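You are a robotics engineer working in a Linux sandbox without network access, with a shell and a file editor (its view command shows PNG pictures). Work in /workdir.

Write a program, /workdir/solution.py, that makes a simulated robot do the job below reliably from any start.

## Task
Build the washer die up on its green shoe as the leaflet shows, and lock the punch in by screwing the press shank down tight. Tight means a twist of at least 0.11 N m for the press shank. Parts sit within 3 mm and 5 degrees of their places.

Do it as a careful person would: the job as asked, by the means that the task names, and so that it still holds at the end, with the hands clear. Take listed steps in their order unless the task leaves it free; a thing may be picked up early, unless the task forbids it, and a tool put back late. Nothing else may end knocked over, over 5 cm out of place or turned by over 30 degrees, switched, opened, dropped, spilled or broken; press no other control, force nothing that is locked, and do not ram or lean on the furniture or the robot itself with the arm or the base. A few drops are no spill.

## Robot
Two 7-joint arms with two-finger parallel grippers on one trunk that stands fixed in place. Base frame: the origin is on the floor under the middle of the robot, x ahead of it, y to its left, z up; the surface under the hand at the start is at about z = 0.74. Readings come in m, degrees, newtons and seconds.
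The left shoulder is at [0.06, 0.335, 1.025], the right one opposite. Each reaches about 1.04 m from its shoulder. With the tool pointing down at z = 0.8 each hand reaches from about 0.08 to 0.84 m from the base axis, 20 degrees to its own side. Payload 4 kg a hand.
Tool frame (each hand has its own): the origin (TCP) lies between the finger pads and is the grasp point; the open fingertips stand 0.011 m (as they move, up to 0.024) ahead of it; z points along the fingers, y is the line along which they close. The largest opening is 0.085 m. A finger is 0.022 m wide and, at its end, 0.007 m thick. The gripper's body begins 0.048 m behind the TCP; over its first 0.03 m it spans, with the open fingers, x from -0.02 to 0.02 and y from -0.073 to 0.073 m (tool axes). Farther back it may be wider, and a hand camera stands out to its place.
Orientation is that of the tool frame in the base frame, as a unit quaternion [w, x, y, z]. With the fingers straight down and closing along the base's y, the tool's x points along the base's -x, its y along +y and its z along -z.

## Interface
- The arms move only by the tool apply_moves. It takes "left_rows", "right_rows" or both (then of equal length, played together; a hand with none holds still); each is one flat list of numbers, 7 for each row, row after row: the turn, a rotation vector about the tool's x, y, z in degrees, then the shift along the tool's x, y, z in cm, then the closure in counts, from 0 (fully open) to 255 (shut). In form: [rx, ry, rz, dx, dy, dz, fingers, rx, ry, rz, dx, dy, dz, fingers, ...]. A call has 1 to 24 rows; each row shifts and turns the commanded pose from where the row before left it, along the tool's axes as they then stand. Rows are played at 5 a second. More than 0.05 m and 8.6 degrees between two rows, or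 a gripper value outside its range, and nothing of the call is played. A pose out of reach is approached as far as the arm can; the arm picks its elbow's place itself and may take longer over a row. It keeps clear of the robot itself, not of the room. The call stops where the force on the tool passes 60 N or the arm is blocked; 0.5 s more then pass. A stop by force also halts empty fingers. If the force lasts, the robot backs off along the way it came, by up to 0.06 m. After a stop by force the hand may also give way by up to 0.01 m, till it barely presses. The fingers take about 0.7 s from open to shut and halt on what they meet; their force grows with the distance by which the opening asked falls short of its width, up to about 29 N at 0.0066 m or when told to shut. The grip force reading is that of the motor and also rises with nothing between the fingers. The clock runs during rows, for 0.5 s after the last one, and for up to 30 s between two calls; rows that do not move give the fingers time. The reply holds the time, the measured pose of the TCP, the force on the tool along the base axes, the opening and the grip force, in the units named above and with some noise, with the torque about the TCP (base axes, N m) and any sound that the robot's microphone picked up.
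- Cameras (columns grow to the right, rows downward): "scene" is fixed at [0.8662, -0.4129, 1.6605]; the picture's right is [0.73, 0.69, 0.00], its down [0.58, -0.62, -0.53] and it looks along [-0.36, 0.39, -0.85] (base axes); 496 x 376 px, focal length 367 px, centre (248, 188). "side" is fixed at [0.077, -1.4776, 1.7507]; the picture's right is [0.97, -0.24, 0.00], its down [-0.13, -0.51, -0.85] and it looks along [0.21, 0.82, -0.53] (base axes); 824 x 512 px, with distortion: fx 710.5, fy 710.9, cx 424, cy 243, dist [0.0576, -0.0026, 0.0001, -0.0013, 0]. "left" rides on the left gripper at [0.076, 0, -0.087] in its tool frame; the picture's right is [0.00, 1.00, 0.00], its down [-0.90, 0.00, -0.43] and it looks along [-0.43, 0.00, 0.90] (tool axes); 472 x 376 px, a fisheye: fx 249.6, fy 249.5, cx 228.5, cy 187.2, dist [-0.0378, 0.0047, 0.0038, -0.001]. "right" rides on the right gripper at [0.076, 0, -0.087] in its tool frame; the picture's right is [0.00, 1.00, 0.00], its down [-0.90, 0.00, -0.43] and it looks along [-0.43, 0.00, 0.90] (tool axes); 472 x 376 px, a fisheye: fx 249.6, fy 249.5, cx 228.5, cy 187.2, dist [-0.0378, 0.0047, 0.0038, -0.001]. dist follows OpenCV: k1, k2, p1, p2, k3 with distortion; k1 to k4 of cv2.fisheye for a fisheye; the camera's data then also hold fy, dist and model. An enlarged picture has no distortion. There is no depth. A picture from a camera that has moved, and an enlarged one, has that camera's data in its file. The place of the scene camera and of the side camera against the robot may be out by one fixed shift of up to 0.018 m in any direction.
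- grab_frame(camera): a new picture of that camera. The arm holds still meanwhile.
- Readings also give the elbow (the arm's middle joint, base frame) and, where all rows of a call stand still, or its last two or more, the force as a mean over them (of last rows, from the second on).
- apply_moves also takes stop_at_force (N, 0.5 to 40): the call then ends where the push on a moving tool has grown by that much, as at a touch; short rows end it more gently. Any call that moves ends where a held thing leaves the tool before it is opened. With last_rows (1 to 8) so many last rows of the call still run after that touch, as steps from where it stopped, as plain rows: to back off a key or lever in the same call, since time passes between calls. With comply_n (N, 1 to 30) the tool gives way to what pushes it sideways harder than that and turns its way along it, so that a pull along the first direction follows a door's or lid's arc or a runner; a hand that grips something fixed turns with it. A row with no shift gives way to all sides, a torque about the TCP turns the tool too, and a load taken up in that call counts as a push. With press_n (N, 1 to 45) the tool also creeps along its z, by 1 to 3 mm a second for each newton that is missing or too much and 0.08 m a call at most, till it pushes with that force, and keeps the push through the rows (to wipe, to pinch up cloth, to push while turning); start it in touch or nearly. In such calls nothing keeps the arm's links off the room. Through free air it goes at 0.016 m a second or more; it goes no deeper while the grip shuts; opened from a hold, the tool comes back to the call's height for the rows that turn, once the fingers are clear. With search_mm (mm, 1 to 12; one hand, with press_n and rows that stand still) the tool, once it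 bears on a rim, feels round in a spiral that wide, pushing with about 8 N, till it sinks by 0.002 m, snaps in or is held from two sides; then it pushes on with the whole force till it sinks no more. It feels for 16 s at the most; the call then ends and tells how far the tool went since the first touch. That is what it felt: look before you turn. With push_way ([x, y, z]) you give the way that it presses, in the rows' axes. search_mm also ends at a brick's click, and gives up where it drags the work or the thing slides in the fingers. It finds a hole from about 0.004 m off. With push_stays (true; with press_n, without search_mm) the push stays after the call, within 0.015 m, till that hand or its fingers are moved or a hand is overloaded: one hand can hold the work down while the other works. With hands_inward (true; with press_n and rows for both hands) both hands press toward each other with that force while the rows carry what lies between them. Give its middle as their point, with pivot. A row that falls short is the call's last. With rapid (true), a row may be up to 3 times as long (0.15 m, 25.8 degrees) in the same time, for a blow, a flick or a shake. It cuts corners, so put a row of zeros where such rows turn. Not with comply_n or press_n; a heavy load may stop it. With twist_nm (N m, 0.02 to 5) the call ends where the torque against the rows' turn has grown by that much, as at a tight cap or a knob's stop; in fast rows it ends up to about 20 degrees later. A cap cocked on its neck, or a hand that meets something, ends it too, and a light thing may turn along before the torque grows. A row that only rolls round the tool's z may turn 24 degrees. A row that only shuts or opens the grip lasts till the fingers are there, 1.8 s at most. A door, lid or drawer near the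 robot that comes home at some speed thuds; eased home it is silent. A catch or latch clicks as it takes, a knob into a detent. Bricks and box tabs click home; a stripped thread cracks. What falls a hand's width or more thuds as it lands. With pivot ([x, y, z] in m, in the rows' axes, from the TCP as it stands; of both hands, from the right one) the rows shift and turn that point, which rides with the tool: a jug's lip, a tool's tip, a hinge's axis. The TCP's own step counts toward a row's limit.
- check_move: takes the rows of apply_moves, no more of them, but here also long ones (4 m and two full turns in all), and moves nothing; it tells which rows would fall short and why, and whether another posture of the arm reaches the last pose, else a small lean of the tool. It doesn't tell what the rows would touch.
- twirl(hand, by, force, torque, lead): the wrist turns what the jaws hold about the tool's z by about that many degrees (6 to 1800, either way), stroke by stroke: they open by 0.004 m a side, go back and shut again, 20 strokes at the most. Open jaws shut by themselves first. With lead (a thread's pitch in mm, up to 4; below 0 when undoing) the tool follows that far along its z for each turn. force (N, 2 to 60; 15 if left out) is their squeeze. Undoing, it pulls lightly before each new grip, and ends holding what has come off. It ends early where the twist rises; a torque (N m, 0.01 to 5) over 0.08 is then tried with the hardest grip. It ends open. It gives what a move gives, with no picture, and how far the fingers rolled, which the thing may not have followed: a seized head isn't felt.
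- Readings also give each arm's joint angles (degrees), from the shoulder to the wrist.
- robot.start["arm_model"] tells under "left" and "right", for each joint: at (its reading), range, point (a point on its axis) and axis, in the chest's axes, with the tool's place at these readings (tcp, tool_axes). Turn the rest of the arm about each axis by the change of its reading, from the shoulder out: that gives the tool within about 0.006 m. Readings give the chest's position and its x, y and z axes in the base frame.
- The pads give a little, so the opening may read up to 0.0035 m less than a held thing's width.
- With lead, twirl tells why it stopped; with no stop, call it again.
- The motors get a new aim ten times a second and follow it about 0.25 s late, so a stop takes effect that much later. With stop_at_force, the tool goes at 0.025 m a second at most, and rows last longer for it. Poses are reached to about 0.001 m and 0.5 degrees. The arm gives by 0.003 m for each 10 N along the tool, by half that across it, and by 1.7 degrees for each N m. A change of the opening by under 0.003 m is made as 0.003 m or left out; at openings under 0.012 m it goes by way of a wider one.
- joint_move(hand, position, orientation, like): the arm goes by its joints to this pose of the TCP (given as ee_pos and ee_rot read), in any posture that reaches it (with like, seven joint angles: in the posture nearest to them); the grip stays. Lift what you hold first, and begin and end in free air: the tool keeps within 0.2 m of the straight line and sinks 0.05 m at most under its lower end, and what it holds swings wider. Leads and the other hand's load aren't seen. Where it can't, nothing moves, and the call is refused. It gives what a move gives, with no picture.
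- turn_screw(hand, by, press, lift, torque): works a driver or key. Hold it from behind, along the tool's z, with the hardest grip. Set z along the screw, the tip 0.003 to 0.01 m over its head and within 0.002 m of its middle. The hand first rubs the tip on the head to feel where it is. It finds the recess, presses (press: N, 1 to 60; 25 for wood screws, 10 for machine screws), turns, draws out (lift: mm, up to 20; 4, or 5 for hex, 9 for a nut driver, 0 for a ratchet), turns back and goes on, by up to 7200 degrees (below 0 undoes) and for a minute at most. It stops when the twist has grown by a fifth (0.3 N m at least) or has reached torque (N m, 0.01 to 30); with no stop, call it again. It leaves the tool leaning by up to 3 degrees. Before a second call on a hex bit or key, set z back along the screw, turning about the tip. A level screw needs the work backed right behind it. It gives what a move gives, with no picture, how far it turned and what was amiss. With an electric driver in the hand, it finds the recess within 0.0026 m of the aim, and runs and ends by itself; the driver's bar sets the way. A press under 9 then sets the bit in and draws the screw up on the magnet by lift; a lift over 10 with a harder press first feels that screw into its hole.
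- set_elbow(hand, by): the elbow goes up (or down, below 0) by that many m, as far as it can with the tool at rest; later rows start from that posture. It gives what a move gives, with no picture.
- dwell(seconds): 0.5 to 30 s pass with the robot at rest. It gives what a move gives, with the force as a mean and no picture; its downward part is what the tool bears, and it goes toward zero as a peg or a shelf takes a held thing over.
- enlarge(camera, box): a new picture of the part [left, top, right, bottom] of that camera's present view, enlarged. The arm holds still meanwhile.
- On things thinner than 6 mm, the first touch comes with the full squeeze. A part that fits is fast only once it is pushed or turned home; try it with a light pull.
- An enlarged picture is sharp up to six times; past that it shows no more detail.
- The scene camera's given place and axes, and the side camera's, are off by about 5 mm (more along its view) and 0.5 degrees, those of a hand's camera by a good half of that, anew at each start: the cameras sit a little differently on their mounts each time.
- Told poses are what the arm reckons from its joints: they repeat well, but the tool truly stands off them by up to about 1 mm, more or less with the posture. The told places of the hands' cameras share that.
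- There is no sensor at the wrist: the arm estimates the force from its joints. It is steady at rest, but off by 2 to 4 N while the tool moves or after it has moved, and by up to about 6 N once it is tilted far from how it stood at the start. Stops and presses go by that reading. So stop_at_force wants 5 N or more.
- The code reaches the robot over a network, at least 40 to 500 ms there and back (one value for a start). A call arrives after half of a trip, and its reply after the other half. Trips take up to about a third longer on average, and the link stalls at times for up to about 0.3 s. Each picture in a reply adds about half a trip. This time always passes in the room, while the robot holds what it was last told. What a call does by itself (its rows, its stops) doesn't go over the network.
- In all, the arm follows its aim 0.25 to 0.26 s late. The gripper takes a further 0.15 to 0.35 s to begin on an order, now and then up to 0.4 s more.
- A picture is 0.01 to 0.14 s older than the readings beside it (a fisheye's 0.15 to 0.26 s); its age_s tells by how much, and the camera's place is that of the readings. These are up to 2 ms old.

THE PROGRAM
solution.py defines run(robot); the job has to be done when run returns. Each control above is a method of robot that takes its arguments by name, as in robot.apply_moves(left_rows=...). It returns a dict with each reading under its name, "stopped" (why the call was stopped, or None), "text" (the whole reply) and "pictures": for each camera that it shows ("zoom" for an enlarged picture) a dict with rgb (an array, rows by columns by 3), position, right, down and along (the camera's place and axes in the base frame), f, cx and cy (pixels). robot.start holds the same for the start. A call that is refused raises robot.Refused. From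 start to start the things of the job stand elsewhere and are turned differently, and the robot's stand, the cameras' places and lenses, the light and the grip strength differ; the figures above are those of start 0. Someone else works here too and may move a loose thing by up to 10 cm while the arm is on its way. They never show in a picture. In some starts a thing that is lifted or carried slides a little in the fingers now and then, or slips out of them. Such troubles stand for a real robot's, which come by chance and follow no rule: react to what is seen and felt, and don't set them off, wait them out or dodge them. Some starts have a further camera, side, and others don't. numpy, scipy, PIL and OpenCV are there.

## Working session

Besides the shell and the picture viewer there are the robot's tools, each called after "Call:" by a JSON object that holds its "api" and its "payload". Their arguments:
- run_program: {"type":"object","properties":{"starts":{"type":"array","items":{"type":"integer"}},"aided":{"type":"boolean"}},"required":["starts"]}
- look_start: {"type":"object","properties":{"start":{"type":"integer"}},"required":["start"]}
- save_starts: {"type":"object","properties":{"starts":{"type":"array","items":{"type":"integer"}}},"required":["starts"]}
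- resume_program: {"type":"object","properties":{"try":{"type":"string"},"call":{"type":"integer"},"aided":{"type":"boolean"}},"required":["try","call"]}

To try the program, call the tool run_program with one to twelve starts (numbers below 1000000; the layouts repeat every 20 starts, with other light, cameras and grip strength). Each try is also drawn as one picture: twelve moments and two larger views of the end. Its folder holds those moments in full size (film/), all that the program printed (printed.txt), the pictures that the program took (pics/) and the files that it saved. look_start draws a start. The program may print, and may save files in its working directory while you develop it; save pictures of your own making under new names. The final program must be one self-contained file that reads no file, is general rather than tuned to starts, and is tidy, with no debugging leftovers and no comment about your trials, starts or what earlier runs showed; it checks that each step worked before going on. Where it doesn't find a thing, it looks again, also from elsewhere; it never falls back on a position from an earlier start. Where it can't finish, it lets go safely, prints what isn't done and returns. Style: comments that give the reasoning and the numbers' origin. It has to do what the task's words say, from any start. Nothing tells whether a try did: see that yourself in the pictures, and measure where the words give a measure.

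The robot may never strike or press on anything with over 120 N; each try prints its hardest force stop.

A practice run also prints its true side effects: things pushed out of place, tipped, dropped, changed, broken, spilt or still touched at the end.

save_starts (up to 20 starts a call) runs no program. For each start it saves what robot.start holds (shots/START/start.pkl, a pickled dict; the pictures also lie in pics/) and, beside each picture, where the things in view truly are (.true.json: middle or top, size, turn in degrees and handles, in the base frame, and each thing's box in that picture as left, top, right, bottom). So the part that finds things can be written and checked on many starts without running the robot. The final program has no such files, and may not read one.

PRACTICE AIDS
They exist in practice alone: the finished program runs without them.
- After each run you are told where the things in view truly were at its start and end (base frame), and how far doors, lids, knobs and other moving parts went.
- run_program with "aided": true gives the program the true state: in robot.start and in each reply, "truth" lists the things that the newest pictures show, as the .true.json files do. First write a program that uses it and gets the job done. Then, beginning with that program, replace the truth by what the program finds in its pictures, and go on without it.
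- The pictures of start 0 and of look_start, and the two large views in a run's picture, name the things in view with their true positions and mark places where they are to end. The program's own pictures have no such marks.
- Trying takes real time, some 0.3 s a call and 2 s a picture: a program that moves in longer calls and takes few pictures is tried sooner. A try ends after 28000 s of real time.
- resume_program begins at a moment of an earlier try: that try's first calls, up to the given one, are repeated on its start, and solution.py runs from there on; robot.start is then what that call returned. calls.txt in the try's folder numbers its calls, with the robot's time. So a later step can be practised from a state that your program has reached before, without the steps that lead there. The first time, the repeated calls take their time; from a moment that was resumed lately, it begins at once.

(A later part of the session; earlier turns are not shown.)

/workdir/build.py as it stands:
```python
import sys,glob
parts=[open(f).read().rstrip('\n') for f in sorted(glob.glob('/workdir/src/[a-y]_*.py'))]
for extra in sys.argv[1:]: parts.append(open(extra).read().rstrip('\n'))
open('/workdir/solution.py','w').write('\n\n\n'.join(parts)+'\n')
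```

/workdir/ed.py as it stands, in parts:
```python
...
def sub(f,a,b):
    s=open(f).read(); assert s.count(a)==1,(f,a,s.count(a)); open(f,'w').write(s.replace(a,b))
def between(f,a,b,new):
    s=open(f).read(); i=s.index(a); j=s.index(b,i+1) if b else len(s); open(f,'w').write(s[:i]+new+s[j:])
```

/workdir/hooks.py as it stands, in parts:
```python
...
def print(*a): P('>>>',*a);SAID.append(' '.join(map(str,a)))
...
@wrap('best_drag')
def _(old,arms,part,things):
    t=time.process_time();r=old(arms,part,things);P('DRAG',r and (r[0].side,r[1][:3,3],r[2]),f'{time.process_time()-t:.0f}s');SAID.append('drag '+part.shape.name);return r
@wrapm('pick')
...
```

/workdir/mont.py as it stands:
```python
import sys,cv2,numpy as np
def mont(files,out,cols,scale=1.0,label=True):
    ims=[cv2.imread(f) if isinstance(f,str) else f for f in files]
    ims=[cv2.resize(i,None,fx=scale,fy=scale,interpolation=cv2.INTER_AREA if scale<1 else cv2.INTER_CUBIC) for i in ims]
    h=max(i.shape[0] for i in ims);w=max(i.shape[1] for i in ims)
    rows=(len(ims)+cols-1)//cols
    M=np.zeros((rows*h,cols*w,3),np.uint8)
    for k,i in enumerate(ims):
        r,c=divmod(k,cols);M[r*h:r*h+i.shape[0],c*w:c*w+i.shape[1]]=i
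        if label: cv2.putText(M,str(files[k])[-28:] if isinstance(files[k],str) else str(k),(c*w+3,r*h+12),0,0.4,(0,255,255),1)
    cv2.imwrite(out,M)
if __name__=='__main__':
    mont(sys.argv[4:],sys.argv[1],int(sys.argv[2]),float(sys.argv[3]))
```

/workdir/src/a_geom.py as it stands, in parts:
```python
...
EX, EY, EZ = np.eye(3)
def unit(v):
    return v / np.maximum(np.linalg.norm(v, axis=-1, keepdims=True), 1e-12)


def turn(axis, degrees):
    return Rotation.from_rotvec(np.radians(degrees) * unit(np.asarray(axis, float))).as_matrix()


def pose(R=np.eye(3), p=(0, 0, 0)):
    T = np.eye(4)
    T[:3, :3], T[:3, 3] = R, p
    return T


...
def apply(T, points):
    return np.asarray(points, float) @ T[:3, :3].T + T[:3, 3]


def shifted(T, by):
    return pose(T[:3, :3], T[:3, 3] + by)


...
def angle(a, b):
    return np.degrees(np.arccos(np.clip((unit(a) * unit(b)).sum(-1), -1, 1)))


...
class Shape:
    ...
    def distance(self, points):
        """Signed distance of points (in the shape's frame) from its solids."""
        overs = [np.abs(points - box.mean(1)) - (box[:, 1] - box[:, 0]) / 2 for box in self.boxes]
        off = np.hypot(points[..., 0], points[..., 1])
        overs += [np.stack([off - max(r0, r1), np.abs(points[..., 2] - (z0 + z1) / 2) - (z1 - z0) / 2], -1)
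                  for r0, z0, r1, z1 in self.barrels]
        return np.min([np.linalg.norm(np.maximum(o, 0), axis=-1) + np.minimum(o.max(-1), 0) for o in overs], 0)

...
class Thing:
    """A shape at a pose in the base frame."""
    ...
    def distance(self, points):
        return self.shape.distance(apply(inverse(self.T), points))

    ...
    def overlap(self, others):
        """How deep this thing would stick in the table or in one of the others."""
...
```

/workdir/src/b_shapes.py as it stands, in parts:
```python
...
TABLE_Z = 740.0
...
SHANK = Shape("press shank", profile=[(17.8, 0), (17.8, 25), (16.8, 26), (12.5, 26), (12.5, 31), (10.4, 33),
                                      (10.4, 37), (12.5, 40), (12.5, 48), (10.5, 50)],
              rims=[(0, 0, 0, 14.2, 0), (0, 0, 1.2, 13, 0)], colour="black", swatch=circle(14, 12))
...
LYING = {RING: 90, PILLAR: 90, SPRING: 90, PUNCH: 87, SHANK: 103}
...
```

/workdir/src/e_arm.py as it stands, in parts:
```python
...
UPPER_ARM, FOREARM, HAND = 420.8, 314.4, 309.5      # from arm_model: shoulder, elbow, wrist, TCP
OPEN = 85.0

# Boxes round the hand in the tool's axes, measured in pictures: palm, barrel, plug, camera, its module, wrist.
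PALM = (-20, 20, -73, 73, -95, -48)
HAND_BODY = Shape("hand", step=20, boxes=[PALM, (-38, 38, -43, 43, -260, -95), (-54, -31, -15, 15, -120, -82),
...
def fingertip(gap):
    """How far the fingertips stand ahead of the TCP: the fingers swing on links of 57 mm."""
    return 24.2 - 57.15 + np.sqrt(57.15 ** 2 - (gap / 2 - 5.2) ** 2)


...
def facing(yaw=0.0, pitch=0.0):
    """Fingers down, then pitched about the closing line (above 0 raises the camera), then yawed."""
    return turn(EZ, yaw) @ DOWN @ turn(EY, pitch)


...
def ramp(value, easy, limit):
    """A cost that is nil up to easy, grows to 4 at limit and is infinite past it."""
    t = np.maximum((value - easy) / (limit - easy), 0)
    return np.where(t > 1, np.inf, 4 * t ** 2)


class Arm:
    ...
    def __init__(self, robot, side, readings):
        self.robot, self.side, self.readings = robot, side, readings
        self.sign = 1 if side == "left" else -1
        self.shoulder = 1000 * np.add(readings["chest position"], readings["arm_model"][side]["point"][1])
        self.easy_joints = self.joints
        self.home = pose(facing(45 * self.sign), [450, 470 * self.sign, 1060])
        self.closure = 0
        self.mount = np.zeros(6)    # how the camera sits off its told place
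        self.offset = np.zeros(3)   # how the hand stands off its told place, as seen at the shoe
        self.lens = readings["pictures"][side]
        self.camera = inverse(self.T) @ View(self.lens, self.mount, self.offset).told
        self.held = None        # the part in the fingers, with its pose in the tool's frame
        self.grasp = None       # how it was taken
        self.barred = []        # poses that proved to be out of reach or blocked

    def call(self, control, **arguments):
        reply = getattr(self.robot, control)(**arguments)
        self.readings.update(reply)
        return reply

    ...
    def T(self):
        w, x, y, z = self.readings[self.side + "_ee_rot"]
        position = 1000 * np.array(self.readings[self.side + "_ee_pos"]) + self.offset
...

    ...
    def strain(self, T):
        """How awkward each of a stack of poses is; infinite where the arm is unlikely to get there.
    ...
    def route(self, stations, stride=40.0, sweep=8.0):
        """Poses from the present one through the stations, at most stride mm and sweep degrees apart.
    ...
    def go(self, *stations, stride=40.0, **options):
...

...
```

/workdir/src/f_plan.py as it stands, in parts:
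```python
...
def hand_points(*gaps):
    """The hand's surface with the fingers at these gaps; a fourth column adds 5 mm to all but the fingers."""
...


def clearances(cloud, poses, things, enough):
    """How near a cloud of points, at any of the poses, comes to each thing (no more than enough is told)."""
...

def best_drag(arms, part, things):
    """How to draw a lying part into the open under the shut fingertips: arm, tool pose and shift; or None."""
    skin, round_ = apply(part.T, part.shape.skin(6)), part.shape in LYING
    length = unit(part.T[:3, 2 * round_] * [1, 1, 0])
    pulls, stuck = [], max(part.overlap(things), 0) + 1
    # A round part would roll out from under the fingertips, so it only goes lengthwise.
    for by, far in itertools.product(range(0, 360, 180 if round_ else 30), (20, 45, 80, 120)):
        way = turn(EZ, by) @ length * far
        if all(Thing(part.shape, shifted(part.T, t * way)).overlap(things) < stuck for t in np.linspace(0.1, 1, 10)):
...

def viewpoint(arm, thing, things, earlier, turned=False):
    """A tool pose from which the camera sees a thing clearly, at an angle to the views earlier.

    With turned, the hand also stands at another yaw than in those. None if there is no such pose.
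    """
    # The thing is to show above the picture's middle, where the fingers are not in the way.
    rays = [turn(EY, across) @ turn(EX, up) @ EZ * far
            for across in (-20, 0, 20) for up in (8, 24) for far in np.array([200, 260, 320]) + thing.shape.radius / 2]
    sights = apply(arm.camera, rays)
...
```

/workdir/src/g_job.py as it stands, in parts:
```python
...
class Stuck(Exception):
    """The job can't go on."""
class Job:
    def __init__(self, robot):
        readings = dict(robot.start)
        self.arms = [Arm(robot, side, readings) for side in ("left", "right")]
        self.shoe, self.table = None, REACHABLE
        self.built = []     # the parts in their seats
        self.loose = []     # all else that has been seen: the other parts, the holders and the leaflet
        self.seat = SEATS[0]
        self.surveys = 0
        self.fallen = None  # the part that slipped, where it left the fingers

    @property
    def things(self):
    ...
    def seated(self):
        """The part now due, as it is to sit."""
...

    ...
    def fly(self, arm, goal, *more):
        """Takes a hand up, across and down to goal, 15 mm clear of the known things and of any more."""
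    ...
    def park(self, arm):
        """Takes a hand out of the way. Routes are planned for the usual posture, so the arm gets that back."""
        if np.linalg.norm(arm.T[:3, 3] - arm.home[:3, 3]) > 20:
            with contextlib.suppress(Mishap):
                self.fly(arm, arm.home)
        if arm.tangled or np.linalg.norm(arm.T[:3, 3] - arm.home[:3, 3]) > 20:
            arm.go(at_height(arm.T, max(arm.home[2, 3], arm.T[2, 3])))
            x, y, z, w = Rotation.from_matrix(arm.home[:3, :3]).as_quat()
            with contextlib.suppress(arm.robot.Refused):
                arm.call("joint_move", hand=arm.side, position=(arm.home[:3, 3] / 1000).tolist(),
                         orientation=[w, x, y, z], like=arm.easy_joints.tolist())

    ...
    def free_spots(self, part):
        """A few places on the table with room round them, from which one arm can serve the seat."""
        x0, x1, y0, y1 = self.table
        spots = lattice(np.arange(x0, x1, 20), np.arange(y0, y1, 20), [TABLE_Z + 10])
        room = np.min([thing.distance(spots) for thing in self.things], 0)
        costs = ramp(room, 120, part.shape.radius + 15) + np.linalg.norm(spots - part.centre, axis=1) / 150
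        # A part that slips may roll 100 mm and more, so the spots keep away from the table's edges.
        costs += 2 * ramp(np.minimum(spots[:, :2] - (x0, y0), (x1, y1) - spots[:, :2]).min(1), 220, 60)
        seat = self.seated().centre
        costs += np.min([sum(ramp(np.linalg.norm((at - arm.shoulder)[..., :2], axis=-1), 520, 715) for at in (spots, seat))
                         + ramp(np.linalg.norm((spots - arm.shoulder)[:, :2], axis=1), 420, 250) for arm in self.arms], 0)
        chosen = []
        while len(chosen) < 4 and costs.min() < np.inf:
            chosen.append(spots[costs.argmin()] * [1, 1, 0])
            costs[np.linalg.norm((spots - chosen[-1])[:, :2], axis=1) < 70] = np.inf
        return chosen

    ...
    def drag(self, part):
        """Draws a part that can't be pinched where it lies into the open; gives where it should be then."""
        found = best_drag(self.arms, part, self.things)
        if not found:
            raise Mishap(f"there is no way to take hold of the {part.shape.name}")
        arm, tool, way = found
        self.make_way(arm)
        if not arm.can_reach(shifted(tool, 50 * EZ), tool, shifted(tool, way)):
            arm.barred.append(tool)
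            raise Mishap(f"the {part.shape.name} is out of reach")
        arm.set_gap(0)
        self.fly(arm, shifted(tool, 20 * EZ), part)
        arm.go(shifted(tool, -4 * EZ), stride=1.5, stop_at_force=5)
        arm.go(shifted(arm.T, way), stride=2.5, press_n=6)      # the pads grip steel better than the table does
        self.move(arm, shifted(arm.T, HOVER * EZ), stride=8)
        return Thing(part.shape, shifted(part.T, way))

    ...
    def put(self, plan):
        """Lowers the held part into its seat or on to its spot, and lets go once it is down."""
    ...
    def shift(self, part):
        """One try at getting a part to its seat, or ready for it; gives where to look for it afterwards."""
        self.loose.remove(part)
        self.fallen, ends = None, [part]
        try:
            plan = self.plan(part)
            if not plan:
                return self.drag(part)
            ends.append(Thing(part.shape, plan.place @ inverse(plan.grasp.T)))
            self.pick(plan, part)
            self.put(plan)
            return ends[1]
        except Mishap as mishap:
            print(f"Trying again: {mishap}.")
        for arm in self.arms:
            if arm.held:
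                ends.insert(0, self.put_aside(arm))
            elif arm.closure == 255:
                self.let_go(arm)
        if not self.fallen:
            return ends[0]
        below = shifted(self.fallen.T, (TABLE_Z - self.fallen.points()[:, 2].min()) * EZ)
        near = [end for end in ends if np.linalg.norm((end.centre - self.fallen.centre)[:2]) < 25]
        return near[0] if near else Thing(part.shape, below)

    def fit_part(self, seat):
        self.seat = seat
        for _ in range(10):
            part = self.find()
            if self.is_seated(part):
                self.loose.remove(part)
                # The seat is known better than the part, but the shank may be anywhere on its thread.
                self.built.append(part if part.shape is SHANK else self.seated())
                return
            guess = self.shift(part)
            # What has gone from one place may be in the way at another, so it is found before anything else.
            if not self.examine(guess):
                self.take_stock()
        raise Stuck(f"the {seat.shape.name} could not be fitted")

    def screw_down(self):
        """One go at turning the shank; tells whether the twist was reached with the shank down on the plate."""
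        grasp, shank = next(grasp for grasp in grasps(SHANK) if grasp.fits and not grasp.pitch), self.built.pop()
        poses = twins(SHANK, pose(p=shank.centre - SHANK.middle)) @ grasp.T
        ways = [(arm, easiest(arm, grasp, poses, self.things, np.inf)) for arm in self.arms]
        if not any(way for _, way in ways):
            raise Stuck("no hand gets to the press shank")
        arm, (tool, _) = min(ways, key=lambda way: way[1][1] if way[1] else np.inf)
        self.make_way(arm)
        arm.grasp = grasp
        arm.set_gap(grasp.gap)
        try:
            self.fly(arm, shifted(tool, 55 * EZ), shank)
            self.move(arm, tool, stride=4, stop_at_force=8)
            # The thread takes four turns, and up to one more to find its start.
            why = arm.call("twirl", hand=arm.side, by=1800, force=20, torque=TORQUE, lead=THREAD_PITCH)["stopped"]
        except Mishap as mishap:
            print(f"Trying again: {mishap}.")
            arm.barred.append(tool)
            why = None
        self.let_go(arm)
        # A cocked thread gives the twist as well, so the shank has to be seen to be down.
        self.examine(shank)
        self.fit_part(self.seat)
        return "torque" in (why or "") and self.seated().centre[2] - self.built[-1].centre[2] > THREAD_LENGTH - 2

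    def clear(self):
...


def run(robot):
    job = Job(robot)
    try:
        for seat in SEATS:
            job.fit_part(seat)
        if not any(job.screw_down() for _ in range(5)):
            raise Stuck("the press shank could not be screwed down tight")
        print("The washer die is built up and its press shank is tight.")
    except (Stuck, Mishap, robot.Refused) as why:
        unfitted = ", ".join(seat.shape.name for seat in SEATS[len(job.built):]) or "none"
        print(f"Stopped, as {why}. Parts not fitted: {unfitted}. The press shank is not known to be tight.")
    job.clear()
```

```bash
cd /workdir && cat > exp3.py <<'E'
def run(robot):
    job=Job(robot)
    arm=job.arms[0]
    print(arm.joints)
    job.fly(arm,arm.home)
    print(arm.joints)
    x, y, z, w = Rotation.from_matrix(arm.home[:3, :3]).as_quat()
    for like in ([-50,20,-45,86,15,80,140],[-66,40,-90,86,40,90,115],[0,15,25,87,-6,79,160],None):
        try:
            r=arm.call("joint_move", hand=arm.side, position=(arm.home[:3, 3] / 1000).tolist(),orientation=[w, x, y, z],**({'like':like} if like else {}))
            print(like,arm.joints,r['time_s'],[l for l in r['text'].split('\n') if not l.startswith(('left_','right_','chest','time_s'))])
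        except robot.Refused as e: print(like,'refused',e)
    rows=arm.rows(arm.route([pose(facing(0),[550,-50,850])],400,90))
    print(robot.check_move(left_rows=rows)['text'])
E
python3 build.py exp3.py
```

```text
(no output)
```

Call:
{"api": "run_program", "payload": {"starts": [46]}}

```text
start 46: the program ran to its end; ended at 22 s after 6 calls; force stops 0; side effects: none; picture: runs/028_start46/film.png
truly, at the start (base frame, m): guide pillar middle [0.554, 0.36, 0.801], turned -84.0 degrees; die spring middle [0.675, 0.075, 0.756], turned -79.0 degrees; guide pillar middle [0.563, 0.272, 0.801], turned -84.0 degrees; die spring middle [0.63, -0.044, 0.756], turned -56.0 degrees; die ring middle [0.643, 0.4, 0.75], turned -137.0 degrees; stripper plate middle [0.484, -0.228, 0.768], turned -84.0 degrees; punch plate middle [0.556, -0.22, 0.774], turned -84.0 degrees; piercing punch middle [0.685, -0.086, 0.774], turned -46.0 degrees; press shank middle [0.688, -0.356, 0.758], turned 179.0 degrees; plate holder middle [0.556, -0.22, 0.762], turned -84.0 degrees; pillar holder middle [0.493, 0.309, 0.76], turned -84.0 degrees
truly, at the end (base frame, m): guide pillar middle [0.554, 0.36, 0.801], turned -84.0 degrees; die spring middle [0.675, 0.075, 0.756], turned -79.0 degrees; guide pillar middle [0.563, 0.272, 0.801], turned -84.0 degrees; die spring middle [0.63, -0.044, 0.756], turned -56.0 degrees; die ring middle [0.643, 0.4, 0.75], turned -137.0 degrees; stripper plate middle [0.484, -0.228, 0.768], turned -84.0 degrees; punch plate middle [0.556, -0.22, 0.774], turned -84.0 degrees; piercing punch middle [0.685, -0.086, 0.774], turned -46.0 degrees; press shank middle [0.688, -0.356, 0.758], turned 179.0 degrees; plate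 holder middle [0.556, -0.22, 0.762], turned -84.0 degrees; pillar holder middle [0.493, 0.309, 0.76], turned -84.0 degrees
[137.5 -45.2  81.2  88.1  45.   97.6 127.7]
[109.2 -44.   82.9  88.4  43.7  96.  111.7]
[-50, 20, -45, 86, 15, 80, 140] [-51.   19.6 -43.8  85.9  13.8  79.8 141.5] 10.2 []
[-66, 40, -90, 86, 40, 90, 115] [-66.5  39.3 -87.5  85.3  39.4  92.1 116.3] 12.8 []
[0, 15, 25, 87, -6, 79, 160] [ -3.3  14.8  22.   87.4  -5.6  78.9 160.8] 18.4 []
None [-43.3  17.4 -32.1  86.1   9.3  79.1 145.8] 21.6 []
left hand would fall short: row 2 (row 2: the arm would meet the other arm; short by 0.059 m and 5.0 degrees; no clear posture reaches the last pose from here; it does with the tool turned by [-11.0, 11.0, 0.0] degrees about the base axes)
```

```bash
cd /workdir && grep -n "DRAG\|DROP\|close(.*strip\|SHORT\|>>>\|PLAN\|close(.*plate" runs/026_start49/log.txt | cut -c1-260 | sed -n 1,80p; cat t22.py
```

```text
12:[ 184.0]   close(2) punch plate at [ 386.5 -196.3  774.2] tilt 0.3 score 0.66 err [ 0.5 -1.3  0.2] true tilt 0 from [ 387.2 -196.5  774.1] 4s
14:[ 201.2]   close(2) stripper plate at [ 314.1 -195.6  767.7] tilt 0.0 score 0.63 err [ 0.1 -0.6 -0.3] true tilt 0 from [ 314.4 -195.5  766.9] 3s
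27:[ 344.0] PLAN die ring right final=True pitch 0 w 30 cost 2.2 pick [450.5 177.7 773.5] lean 0 [647.  63. -31.] place [476.1  -0.6 791.4] lean 0 [539.  49. -56.] 3s
33:[ 391.9] PLAN guide pillar left final=True pitch 0 w 16 cost 0.0 pick [526.4 227.5 848.8] lean 0 [499.  53.  57.] place [476.  -46.6 844.1] lean 0 [580.  60. -18.] 0s
36:[ 410.3] FORCED DROP guide pillar [498.   70.1 804.4]
37:[ 413.0] >>> Trying again: the part slipped out of the fingers.
40:[ 447.8] PLAN guide pillar left final=True pitch 20 w 16 cost 2.2 pick [486.   47.3 791.9] lean 48 [653.  98.  30.] place [481.5 -42.4 848.9] lean 20 [607.  67. 107.] 1s
43:[ 481.8] FORCED DROP guide pillar [478.8 -30.6 805.7]
44:[ 484.5] >>> Trying again: the part slipped out of the fingers.
50:[ 605.9] PLAN guide pillar left final=False pitch 80 w 16 cost 6.2 pick [ 405.3 -103.9  767.9] lean 10 [604.  64.  21.] place [597.5 145.4 823.6] lean 80 [644.  89. 134.] 1s
56:[ 648.6] PLAN guide pillar left final=True pitch 0 w 16 cost 0.0 pick [595.  132.6 838.4] lean 0 [586.  61.  62.] place [476.  -46.6 844.1] lean 0 [580.  60. -18.] 0s
64:[ 694.6] PLAN guide pillar left final=True pitch 0 w 16 cost 0.0 pick [515.2 315.1 848.7] lean 0 [477.  51.  55.] place [476.2  45.4 844.1] lean 0 [524.  54.  38.] 0s
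70:[ 740.0] PLAN stripper plate left final=True pitch 0 w 39.6 cost 0.6 pick [ 314.1 -195.6  785.5] lean 0 [593.  55.  18.] place [476.1  -0.6 799.8] lean 0 [542.  51.  34.] 0s
73:[ 763.3] FORCED DROP stripper plate [465.  -15.1 875. ]
74:[ 766.4] >>> Trying again: the part slipped out of the fingers.
75:[ 775.1]   close(2) stripper plate at [476.6  -1.7 791.3] tilt 1.5 score 0.05 err [84.6 31.3 31.3] true tilt 90 from [476.1  -0.6 782. ] 12s
80:[ 850.8]   close(2) stripper plate at [392.9 -33.1 760.1] tilt 90.2 score 0.62 err [ 0.9 -0.1  0.1] true tilt 90 from [408.8 -33.9 744.4] 17s
83:[ 878.4] PLAN none stripper plate at [392.9 -33.1 760.1] tilt 90.2 score 0.62 err [ 0.9 -0.1  0.1] true tilt 90
84:[ 878.4] DRAG ('right', array([392.9, -33.1, 803.8]), array([ 1.2, 80. ,  0. ])) 1s
86:[ 917.3]   close(2) stripper plate at [396.8  45.9 760.4] tilt 90.2 score 0.68 err [ 0.8 -0.1  0.4] true tilt 90 from [394.1  46.8 760.1] 6s
87:[ 917.3] PLAN none stripper plate at [396.8  45.9 760.4] tilt 90.2 score 0.68 err [ 0.8 -0.1  0.4] true tilt 90
88:[ 917.3] DRAG ('right', array([396.8,  45.9, 804.2]), array([-17.3,  10. ,   0. ])) 1s
90:[ 952.3]   close(2) stripper plate at [380.9  56.4 759.3] tilt 90.2 score 0.54 err [ 0.9 -0.6 -0.7] true tilt 90 from [379.5  55.9 760.4] 2s
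91:[ 952.3] PLAN none stripper plate at [380.9  56.4 759.3] tilt 90.2 score 0.54 err [ 0.9 -0.6 -0.7] true tilt 90
92:[ 952.3] DRAG ('right', array([380.9,  56.4, 803.2]), array([-10. ,  17.3,   0. ])) 1s
94:[ 979.9]   close(2) stripper plate at [370.1  74.6 760.6] tilt 90.2 score 0.68 err [ 1.1 -0.4  0.6] true tilt 90 from [370.9  73.7 759.3] 4s
95:[ 979.9] PLAN none stripper plate at [370.1  74.6 760.6] tilt 90.2 score 0.68 err [ 1.1 -0.4  0.6] true tilt 90
96:[ 979.9] DRAG ('right', array([370.1,  74.6, 804.4]), array([-0.2, 20. ,  0. ])) 1s
98:[1012.8]   close(2) stripper plate at [370.5  92.7 760.9] tilt 90.4 score 0.57 err [ 1.5 -0.3  0.9] true tilt 90 from [370.   94.6 760.6] 2s
99:[1012.8] PLAN none stripper plate at [370.5  92.7 760.9] tilt 90.4 score 0.57 err [ 1.5 -0.3  0.9] true tilt 90
100:[1012.8] DRAG ('right', array([370.5,  92.7, 804.7]), array([-10.2,  17.2,   0. ])) 1s
102:[1039.8]   close(2) stripper plate at [362.8 106.8 759.7] tilt 90.3 score 0.58 err [ 0.8 -1.2 -0.3] true tilt 90 from [360.3 109.9 760.9] 12s
103:[1039.8] PLAN none stripper plate at [362.8 106.8 759.7] tilt 90.3 score 0.58 err [ 0.8 -1.2 -0.3] true tilt 90
104:[1039.8] DRAG ('right', array([362.8, 106.8, 803.5]), array([17.5, -9.8,  0. ])) 1s
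106:[1076.8]   close(2) stripper plate at [387.5  99.6 745.4] tilt 2.2 score 0.55 err [ 1.5 -0.4  0.4] true tilt 0 from [380.2  97.  759.7] 4s
107:[1076.8] PLAN stripper plate right final=True pitch 0 w 39.6 cost 2.2 pick [386.7  99.7 766.2] lean 2 [541.  45. -20.] place [476.1  -0.6 802.8] lean 0 [541.  51. -34.] 0s
113:[1131.4]   close(2) stripper plate at [475.8  -0.4 783. ] tilt 0.1 score 0.59 err [ 0.8 -0.4  1. ] true tilt 0 from [476.1  -0.6 782. ] 3s
114:[1138.7] PLAN die spring left final=True pitch 0 w 29.4 cost 0.0 pick [365.8 -44.2 775.7] lean 0 [492.  41. -19.] place [476.  -46.6 822.4] lean 0 [576.  57. -48.] 0s
120:[1186.1] PLAN die spring left final=True pitch 0 w 29.4 cost 0.0 pick [620.1  14.4 775.4] lean 1 [652.  65.  15.] place [476.2  45.4 822.4] lean 0 [519.  51. -46.] 0s
126:[1233.6] PLAN punch plate left final=True pitch 0 w 43.8 cost 0.0 pick [ 386.5 -196.3  783.9] lean 0 [627.  60.  24.] place [476.1  -0.6 839.7] lean 0 [550.  56.  36.] 0s
129:[1253.8] FORCED DROP punch plate [ 423.4 -114.8  865.8]
130:[1256.9] >>> Trying again: the part slipped out of the fingers.
131:[1266.7]   close(2) punch plate at [ 416.1 -136.1  767.5] tilt 11.3 score 0.56 err [ 0.1 -0.1 -0.5] true tilt 11 from [ 423.4 -114.7  751.5] 14s
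132:[1295.7]   close(4) punch plate at [ 416.2 -136.1  767.4] tilt 11.4 score 0.55 err [ 0.2 -0.1 -0.6] true tilt 11 from [ 416.1 -136.1  767.5] 11s
133:[1295.7] PLAN none punch plate at [ 416.2 -136.1  767.4] tilt 11.4 score 0.55 err [ 0.2 -0.1 -0.6] true tilt 11
134:[1295.7] DRAG ('left', array([ 416.2, -136.1,  804.5]), array([-99.1,  67.7,   0. ])) 0s
136:[1335.2]    SHORT left goal [316.5 -67.7 804.5] at [ 365.8 -102.7  775.3] tw 0.6 49 [ 24.  65. -61.  87.  60.  66.  82.] {'press_n': 6}
137:[1348.0]   close(2) punch plate at [316.4 -69.  767.5] tilt 11.4 score 0.00 err [-96.6  66.   -0.5] true tilt 11 from [317.1 -68.5 767.4] 10s
141:[1417.8]   close(2) punch plate at [ 413.8 -136.1  767.4] tilt 11.2 score 0.65 err [ 0.8 -1.1 -0.6] true tilt 11 from [ 412.7 -134.3  775.4] 6s
142:[1417.8] PLAN none punch plate at [ 413.8 -136.1  767.4] tilt 11.2 score 0.65 err [ 0.8 -1.1 -0.6] true tilt 11
143:[1417.8] DRAG ('left', array([ 413.8, -136.1,  804.5]), array([-96.,  72.,   0.])) 0s
145:[1450.5]    SHORT left goal [318.4 -64.3 804.8] at [ 366.6 -100.2  775.3] tw 0.1 49 [ 25.  62. -57.  87.  56.  62.  84.] {'press_n': 6}
146:[1463.4]   close(2) punch plate at [318.2 -63.1 767.7] tilt 11.2 score 0.00 err [-91.8  70.9   0.7] true tilt 11 from [317.8 -64.1 767.4] 8s
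150:[1533.6]   close(2) punch plate at [ 410.4 -134.8  766.9] tilt 11.1 score 0.64 err [ 0.4 -0.8 -0.1] true tilt 11 from [ 412.3 -133.8  773.8] 6s
151:[1533.6] PLAN none punch plate at [ 410.4 -134.8  766.9] tilt 11.1 score 0.64 err [ 0.4 -0.8 -0.1] true tilt 11
152:[1533.6] DRAG ('left', array([ 410.4, -134.8,  803.9]), array([-91.8,  77.3,   0. ])) 0s
154:[1566.5]    SHORT left goal [319.3 -57.  804.3] at [365.4 -95.8 774.1] tw 0.6 49 [ 26.  61. -55.  88.  55.  61.  86.] {'press_n': 6}
155:[1579.4]   close(2) punch plate at [318.6 -58.1 766.8] tilt 11.1 score 0.00 err [-88.4  74.9  -0.2] true tilt 11 from [318.7 -57.5 766.9] 8s
159:[1647.7]   close(2) punch plate at [ 408.3 -133.7  767.1] tilt 10.6 score 0.63 err [ 1.3 -0.7  0.1] true tilt 11 from [ 409.1 -134.6  756.7] 6s
160:[1659.8] PLAN punch plate left final=False pitch -10 w 24 cost 5.2 pick [ 408.3 -132.3  793.3] lean 1 [584.  54.  38.] place [593.8 448.3 777. ] lean 10 [587.  60. -57.] 3s
165:[1706.5]   close(2) punch plate at [594.4 445.  751.7] tilt 0.4 score 0.62 err [1.4 0.  0.7] true tilt 0 from [592.1 445.4 751. ] 5s
166:[1706.5] PLAN punch plate left final=True pitch 0 w 43.8 cost 2.2 pick [594.3 445.  767.4] lean 0 [547.  49. 110.] place [476.1  -0.6 845.7] lean 0 [551.  57.  36.] 0s
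169:[1724.7] >>> Trying again: the punch plate is no longer where it was.
170:[1734.0]   close(2) punch plate at [582.8 469.1 750.4] tilt 172.8 score 0.21 err [-18.2 -36.9  -0.6] true tilt 0 from [594.4 445.  751.7] 14s
171:[1764.8]   close(4) punch plate at [602.7 505.5 751. ] tilt 0.2 score 0.54 err [ 1.7 -0.5  0. ] true tilt 0 from [582.8 469.1 750.4] 10s
172:[1764.8] PLAN punch plate left final=True pitch 0 w 43.8 cost 2.2 pick [602.7 505.4 766.7] lean 0 [572.  53. -63.] place [476.1  -0.6 845.7] lean 0 [551.  57.  36.] 0s
177:[1820.9]   close(2) punch plate at [476.7  -1.1 830.9] tilt 2.2 score 0.57 err [ 1.7 -0.1  0.9] true tilt 0 from [476.1  -0.6 830. ] 4s
178:[1830.7] PLAN piercing punch right final=True pitch 0 w 18 cost 2.2 pick [ 598.9 -154.4  824.7] lean 0 [579.  59. -79.] place [476.1  -0.6 867.1] lean 0 [555.  59.  99.] 2s
184:[1880.0] PLAN press shank right final=False pitch 60 w 35.6 cost 3.2 pick [ 633.4 -280.1  774.2] lean 45 [683.  89.  32.] place [ 617.  -212.8  769.1] lean 60 [ 649.   80. -130.] 2s
191:[1929.4] PLAN press shank right final=True pitch 0 w 35.6 cost 0.0 pick [ 613.2 -194.4  777. ] lean 0 [573.  54.  58.] place [476.1  -0.6 873.8] lean 0 [557.  60. -44.] 0s
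194:[1955.0] FORCED DROP press shank [ 573.9 -138.8  780.5]
195:[1957.9] >>> Trying again: the part slipped out of the fingers.
197:[1965.9] PLAN press shank right final=True pitch 0 w 35.6 cost 0.0 pick [ 585.5 -158.2  777.1] lean 0 [558.  52. 106.] place [476.1  -0.6 873.8] lean 0 [557.  60. -44.] 0s
210:[2208.8] >>> The washer die is built up and its press shank is tight.
211:[2216.1] >>> END t=2216 cpu=445
from dev import *
st=pickle.load(open('shots/0/start.pkl','rb'))
class R: start=st
for f in ('v/cases1.pkl','v/cases2.pkl'):
  for s,n,T,K,table,si in pickle.load(open(f,'rb')):
    J=Job(R);K=[Thing(SH[a],b) for a,b in K];part=Thing(SH[n],T);t=time.process_time()
    d=best_drag(J.arms,part,K);print(s,n,part.centre.round(),d and (d[0].side,d[1][:3,3]-part.centre,d[2]),round(time.process_time()-t))
```

```bash
cd /workdir && cat ed.py && python3 - <<'E'
from ed import *
sub(E,'''OPEN = 85.0
''','''OPEN = 85.0
# Either arm at its resting place, elbow up and outward, with each joint well inside its range.
EASY_JOINTS = [-50, 20, -45, 86, 15, 80, 140]
''')
sub(E,'''        self.easy_joints = self.joints
''','')
sub(G,'like=arm.easy_joints.tolist())','like=EASY_JOINTS)')
sub(G,'''        self.fallen = None  # the part that slipped, where it left the fingers
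''','''        self.fallen = None  # the part that slipped, where it left the fingers
        self.spots_tried, self.pulls_tried = [], []     # for the part now due
''')
sub(G,'''        chosen = []
        while len(chosen) < 4''','''        for old in self.spots_tried:
            costs += 6 * (np.linalg.norm((spots - old)[:, :2], axis=1) < 100)
        chosen = []
        while len(chosen) < 4''')
sub(G,'''            self.put(plan)
            return ends[1]''','''            self.put(plan)
            self.spots_tried.append(ends[1].centre)
            return ends[1]''')
sub(G,'''        self.seat = seat
        for _ in range(10):''','''        self.seat, self.spots_tried, self.pulls_tried = seat, [], []
        for _ in range(14):''')
sub(G,'''                self.built.append(part if part.shape is SHANK else self.seated())
''','''                self.built.append(part if part.shape is SHANK else self.seated())
                for arm in self.arms:
                    arm.barred.clear()
''')
E
grep -n "barred" src/*.py
```

```text
A,B,C,D,E,F,G,H=['/workdir/src/'+n+'.py' for n in 'a_geom b_shapes c_view d_search e_arm f_plan g_job'.split()]+['/workdir/hooks.py']
def sub(f,a,b):
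    s=open(f).read(); assert s.count(a)==1,(f,a,s.count(a)); open(f,'w').write(s.replace(a,b))
def between(f,a,b,new):
    s=open(f).read(); i=s.index(a); j=s.index(b,i+1) if b else len(s); open(f,'w').write(s[:i]+new+s[j:])
src/e_arm.py:73:        self.barred = []        # poses that proved to be out of reach or blocked
src/e_arm.py:119:        for bar in self.barred:
src/g_job.py:132:                arm.barred.append(T)
src/g_job.py:259:                    plan.arm.barred.append(plan.pick)
src/g_job.py:261:                    plan.arm.barred.append(plan.place)
src/g_job.py:273:            arm.barred.append(tool)
src/g_job.py:289:            arm.barred.append(plan.pick)
src/g_job.py:294:            arm.barred.append(plan.pick)
src/g_job.py:384:                    arm.barred.clear()
src/g_job.py:410:            arm.barred.append(tool)
```

```bash
cd /workdir && python3 - <<'E'
from ed import *
sub(G,'''                for arm in self.arms:
                    arm.barred.clear()
''','')
sub(G,'''    def fit_part(self, seat):
        self.seat, self.spots_tried, self.pulls_tried = seat, [], []
        for _ in range(14):''','''    def begin(self, seat):
        self.seat, self.spots_tried, self.pulls_tried = seat, [], []
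        for arm in self.arms:
            arm.barred.clear()

    def fit_part(self):
        """Gets the part now due into its seat, and sees it there."""
        for _ in range(14):''')
sub(G,'raise Stuck(f"the {seat.shape.name} could not be fitted")','raise Stuck(f"the {self.seat.shape.name} could not be fitted")')
sub(G,'self.fit_part(self.seat)','self.fit_part()')
sub(G,'''            job.fit_part(seat)
''','''            job.begin(seat)
            job.fit_part()
''')
between(F,'def best_drag','def viewpoint','''def on_edge(part):
    return part.shape not in LYING and abs(part.T[2, 1]) > 0.8


def best_drag(arms, part, things, tried):
    """How to draw a lying part into the open under the shut fingertips: arm, tool pose and shift; or None.

    A plate on its long edge is pushed over instead. The ways tried before are shunned.
    """
    skin, is_round = apply(part.T, part.shape.skin(6)), part.shape in LYING
    length = unit(part.T[:3, 2 * is_round] * [1, 1, 0])
    pulls, stuck = [], max(part.overlap(things), 0) + 1
    # A round part would roll out from under the fingertips, so it only goes lengthwise.
    bearings = (0, 180) if is_round else (90, 270) if on_edge(part) else range(0, 360, 30)
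    for by, far in itertools.product(bearings, [45] if on_edge(part) else (20, 45, 80, 120)):
        way = turn(EZ, by) @ length * far
        if all(Thing(part.shape, shifted(part.T, t * way)).overlap(things) < stuck for t in np.linspace(0.1, 1, 10)):
            middle = (skin[np.linalg.norm(skin - part.centre, axis=1) < 25] + way) * [1, 1, 0] + (TABLE_Z + 5) * EZ
            room = min(thing.distance(middle).min() for thing in things)
            pulls.append((far / 40 + 2 * ramp(max(room, 0), 50, 0) + sum(4 * (angle(way, old) < 50) for old in tried), way))
    bound, best = 30, None
    pulls = sorted(pulls, key=lambda pull: pull[0])[:8]
    for (cost, way), arm, along, aside in itertools.product(pulls, arms, (0, 0.5), (0, -7, 7)):
        # Pressed ahead of its middle, the part trails straight. The fingertips are 22 mm wide.
        spot = part.centre + along * part.shape.radius * length * (length @ unit(way))
        spot[2] = skin[np.linalg.norm((skin - spot)[:, :2], axis=1) < 12, 2].max() + fingertip(0)
        spot -= on_edge(part) * (28 * unit(way) + 4 * EZ)
        poses = np.array([pose(facing(yaw), spot + aside * np.cross(length, EZ)) for yaw in range(0, 360, 10)])
        costs = cost + along + abs(aside) / 2 + np.maximum(arm.strain(poses), arm.strain(pose(p=way) @ poses))
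        costs[np.abs(poses[:, :3, 0] @ length) * abs(aside) > 2] = np.inf
        for k in np.argsort(costs):
            if not costs[k] < bound:
                break
            path = [shifted(poses[k], t * way + up * EZ) for t in np.linspace(0, 1, 7) for up in (0, 50)]
            total = costs[k] + ramp(clearances(hand_points(0), path, things, 10), 10, 1.2).sum()
            if total < bound:
                bound, best = total, (arm, poses[k], way)
    return best


''')
sub(G,'found = best_drag(self.arms, part, self.things)','found = best_drag(self.arms, part, self.things, self.pulls_tried)')
sub(G,'''        arm.go(shifted(arm.T, way), stride=2.5, press_n=6)      # the pads grip steel better than the table does
''','''        # Under a light push the part comes along, as the pads grip steel better than the table does.
        arm.go(shifted(arm.T, way), stride=2.5, **{"stop_at_force": 12} if on_edge(part) else {"press_n": 6})
        self.pulls_tried.append(way)
''')
sub(H,'''def _(old,arms,part,things):
    t=time.process_time();r=old(arms,part,things);''','''def _(old,arms,part,things,tried):
    t=time.process_time();r=old(arms,part,things,tried);''')
E
sed -i 's/best_drag(J.arms,part,K)/best_drag(J.arms,part,K,[])/' t22.py; cat dev.py | head -40; python3 build.py && OMP_NUM_THREADS=1 python3 t22.py | head -30
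```

```text
import pickle,glob,numpy as np,cv2,time,sys
from mont import mont
for f in sorted(glob.glob('/workdir/src/[a-y]_*.py')): exec(compile(open(f).read(),f,'exec'),globals())
np.set_printoptions(precision=2,suppress=True,linewidth=170)
def load(s):
    d=sorted(glob.glob(f'/workdir/runs/00[4-6]_start{s}'))[-1]; return pickle.load(open(d+'/log.pkl','rb'))
STARTS=[17]+[s for s in range(20,40) if s!=37]
def draw(view,things,scale=2,others=(),txt='',crop=None):
    im=cv2.resize(view.rgb[...,::-1].copy(),None,fx=scale,fy=scale,interpolation=cv2.INTER_CUBIC)
    for t in things:
        p,_=view.outline(t.shape,t.T,others)
        if len(p):
          for u in view.project(p)[0]: cv2.circle(im,tuple(int(x) for x in np.round(((u+.5)*scale-.5)*16)),12,(0,255,0),-1,cv2.LINE_AA,4)
    if crop is not None:
        u=view.project(things[0].points())[0]*scale; a=np.maximum(u.min(0)-crop,0).astype(int); b=(u.max(0)+crop).astype(int); im=im[a[1]:b[1],a[0]:b[0]].copy()
    cv2.putText(im,txt,(3,16),0,.55,(0,255,255),1)
    return im
def fitdims(build,d0,sets,iters=4,reach=0.8,verbose=True,ms=None):
    """sets: list of [T,views,sigma]; alternates pose fits and a joint step of dims + poses"""
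    d=dict(d0);keys=list(d)
    for it in range(iters):
        S=build(**d);H=np.eye(len(keys))*1e-1;g=np.zeros(len(keys))
        Ss=[build(**{**d,k:d[k]+1e-4}) for k in keys]
        for st in sets:
            st[0]=fit(S,st[0],st[1],st[2],reaches=(2.5,1.5,reach),mount_sigma=ms).T
            Js=[];es=[];ws=[]
            for v in st[1]:
                eye=apply(inverse(st[0]),v.T[:3,3]); p,t=S.outline(eye); P=apply(st[0],p);ok=v.shows(P)
                if ok.sum()<6: continue
                n,off,cl,dep=v.find_edges(P,t@st[0][:3,:3].T,reach); u=v.project(P)[0];px=dep/v.f
                cols=[]
                for S2 in Ss:
                    p2,_=S2.outline(eye)
                    cols.append(((v.project(apply(st[0],p2))[0]-u)*n).sum(1)/1e-4*px if len(p2)==len(p) and np.abs(p2-p).max()<.01 else np.zeros(len(p)))
                for k in range(6):
                    e=np.zeros(6);e[k]=1e-4
                    cols.append(((v.project(apply(nudged(st[0],e),p))[0]-u)*n).sum(1)/1e-4*px)
                if ms is not None:
                  for k in range(6):
                    v.mount[k]+=1e-5;cols.append(((v.project(P)[0]-u)*n).sum(1)/1e-5*px);v.mount[k]-=1e-5
21 stripper plate [ 445. -220.  745.] ('left', array([-2.29, 16.54, 28.96]), array([-41.69,  16.94,   0.  ])) 1
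21 punch plate [537. -69. 751.] ('left', array([ 0.  ,  0.  , 34.96]), array([-118.14,   21.07,    0.  ])) 0
22 stripper plate [ 551. -158.  772.] ('left', array([-15.33,  24.53,  28.96]), array([-105.95,   56.34,    0.  ])) 1
24 stripper plate [551. -60. 770.] ('left', array([13.65, 30.49, 28.96]), array([ 49.04, 109.52,   0.  ])) 1
26 stripper plate [499.  52. 745.] ('right', array([ 0.  ,  0.  , 28.96]), array([-33.93,  29.56,   0.  ])) 1
26 punch plate [599. -79. 751.] ('right', array([ 0.  ,  0.  , 34.96]), array([-12.61, -15.52,   0.  ])) 1
28 stripper plate [ 361. -157.  745.] ('left', array([ 0.  ,  0.  , 28.96]), array([-41.42,  17.59,   0.  ])) 1
31 piercing punch [483.  -7. 748.] None 0
35 piercing punch [ 892. -162.  748.] None 0
36 stripper plate [487. -57. 771.] ('left', array([ -0.54, -33.4 ,  28.96]), array([ -0.32, -20.  ,   0.  ])) 1
17 guide pillar [643. 271. 748.] ('left', array([-0.36, -6.99, 31.96]), array([79.89, -4.17,  0.  ])) 1
```

```bash
cd /workdir && python3 build.py hooks.py && python3 -c "import ast;ast.parse(open('solution.py').read())"
```

```text
(no output)
```

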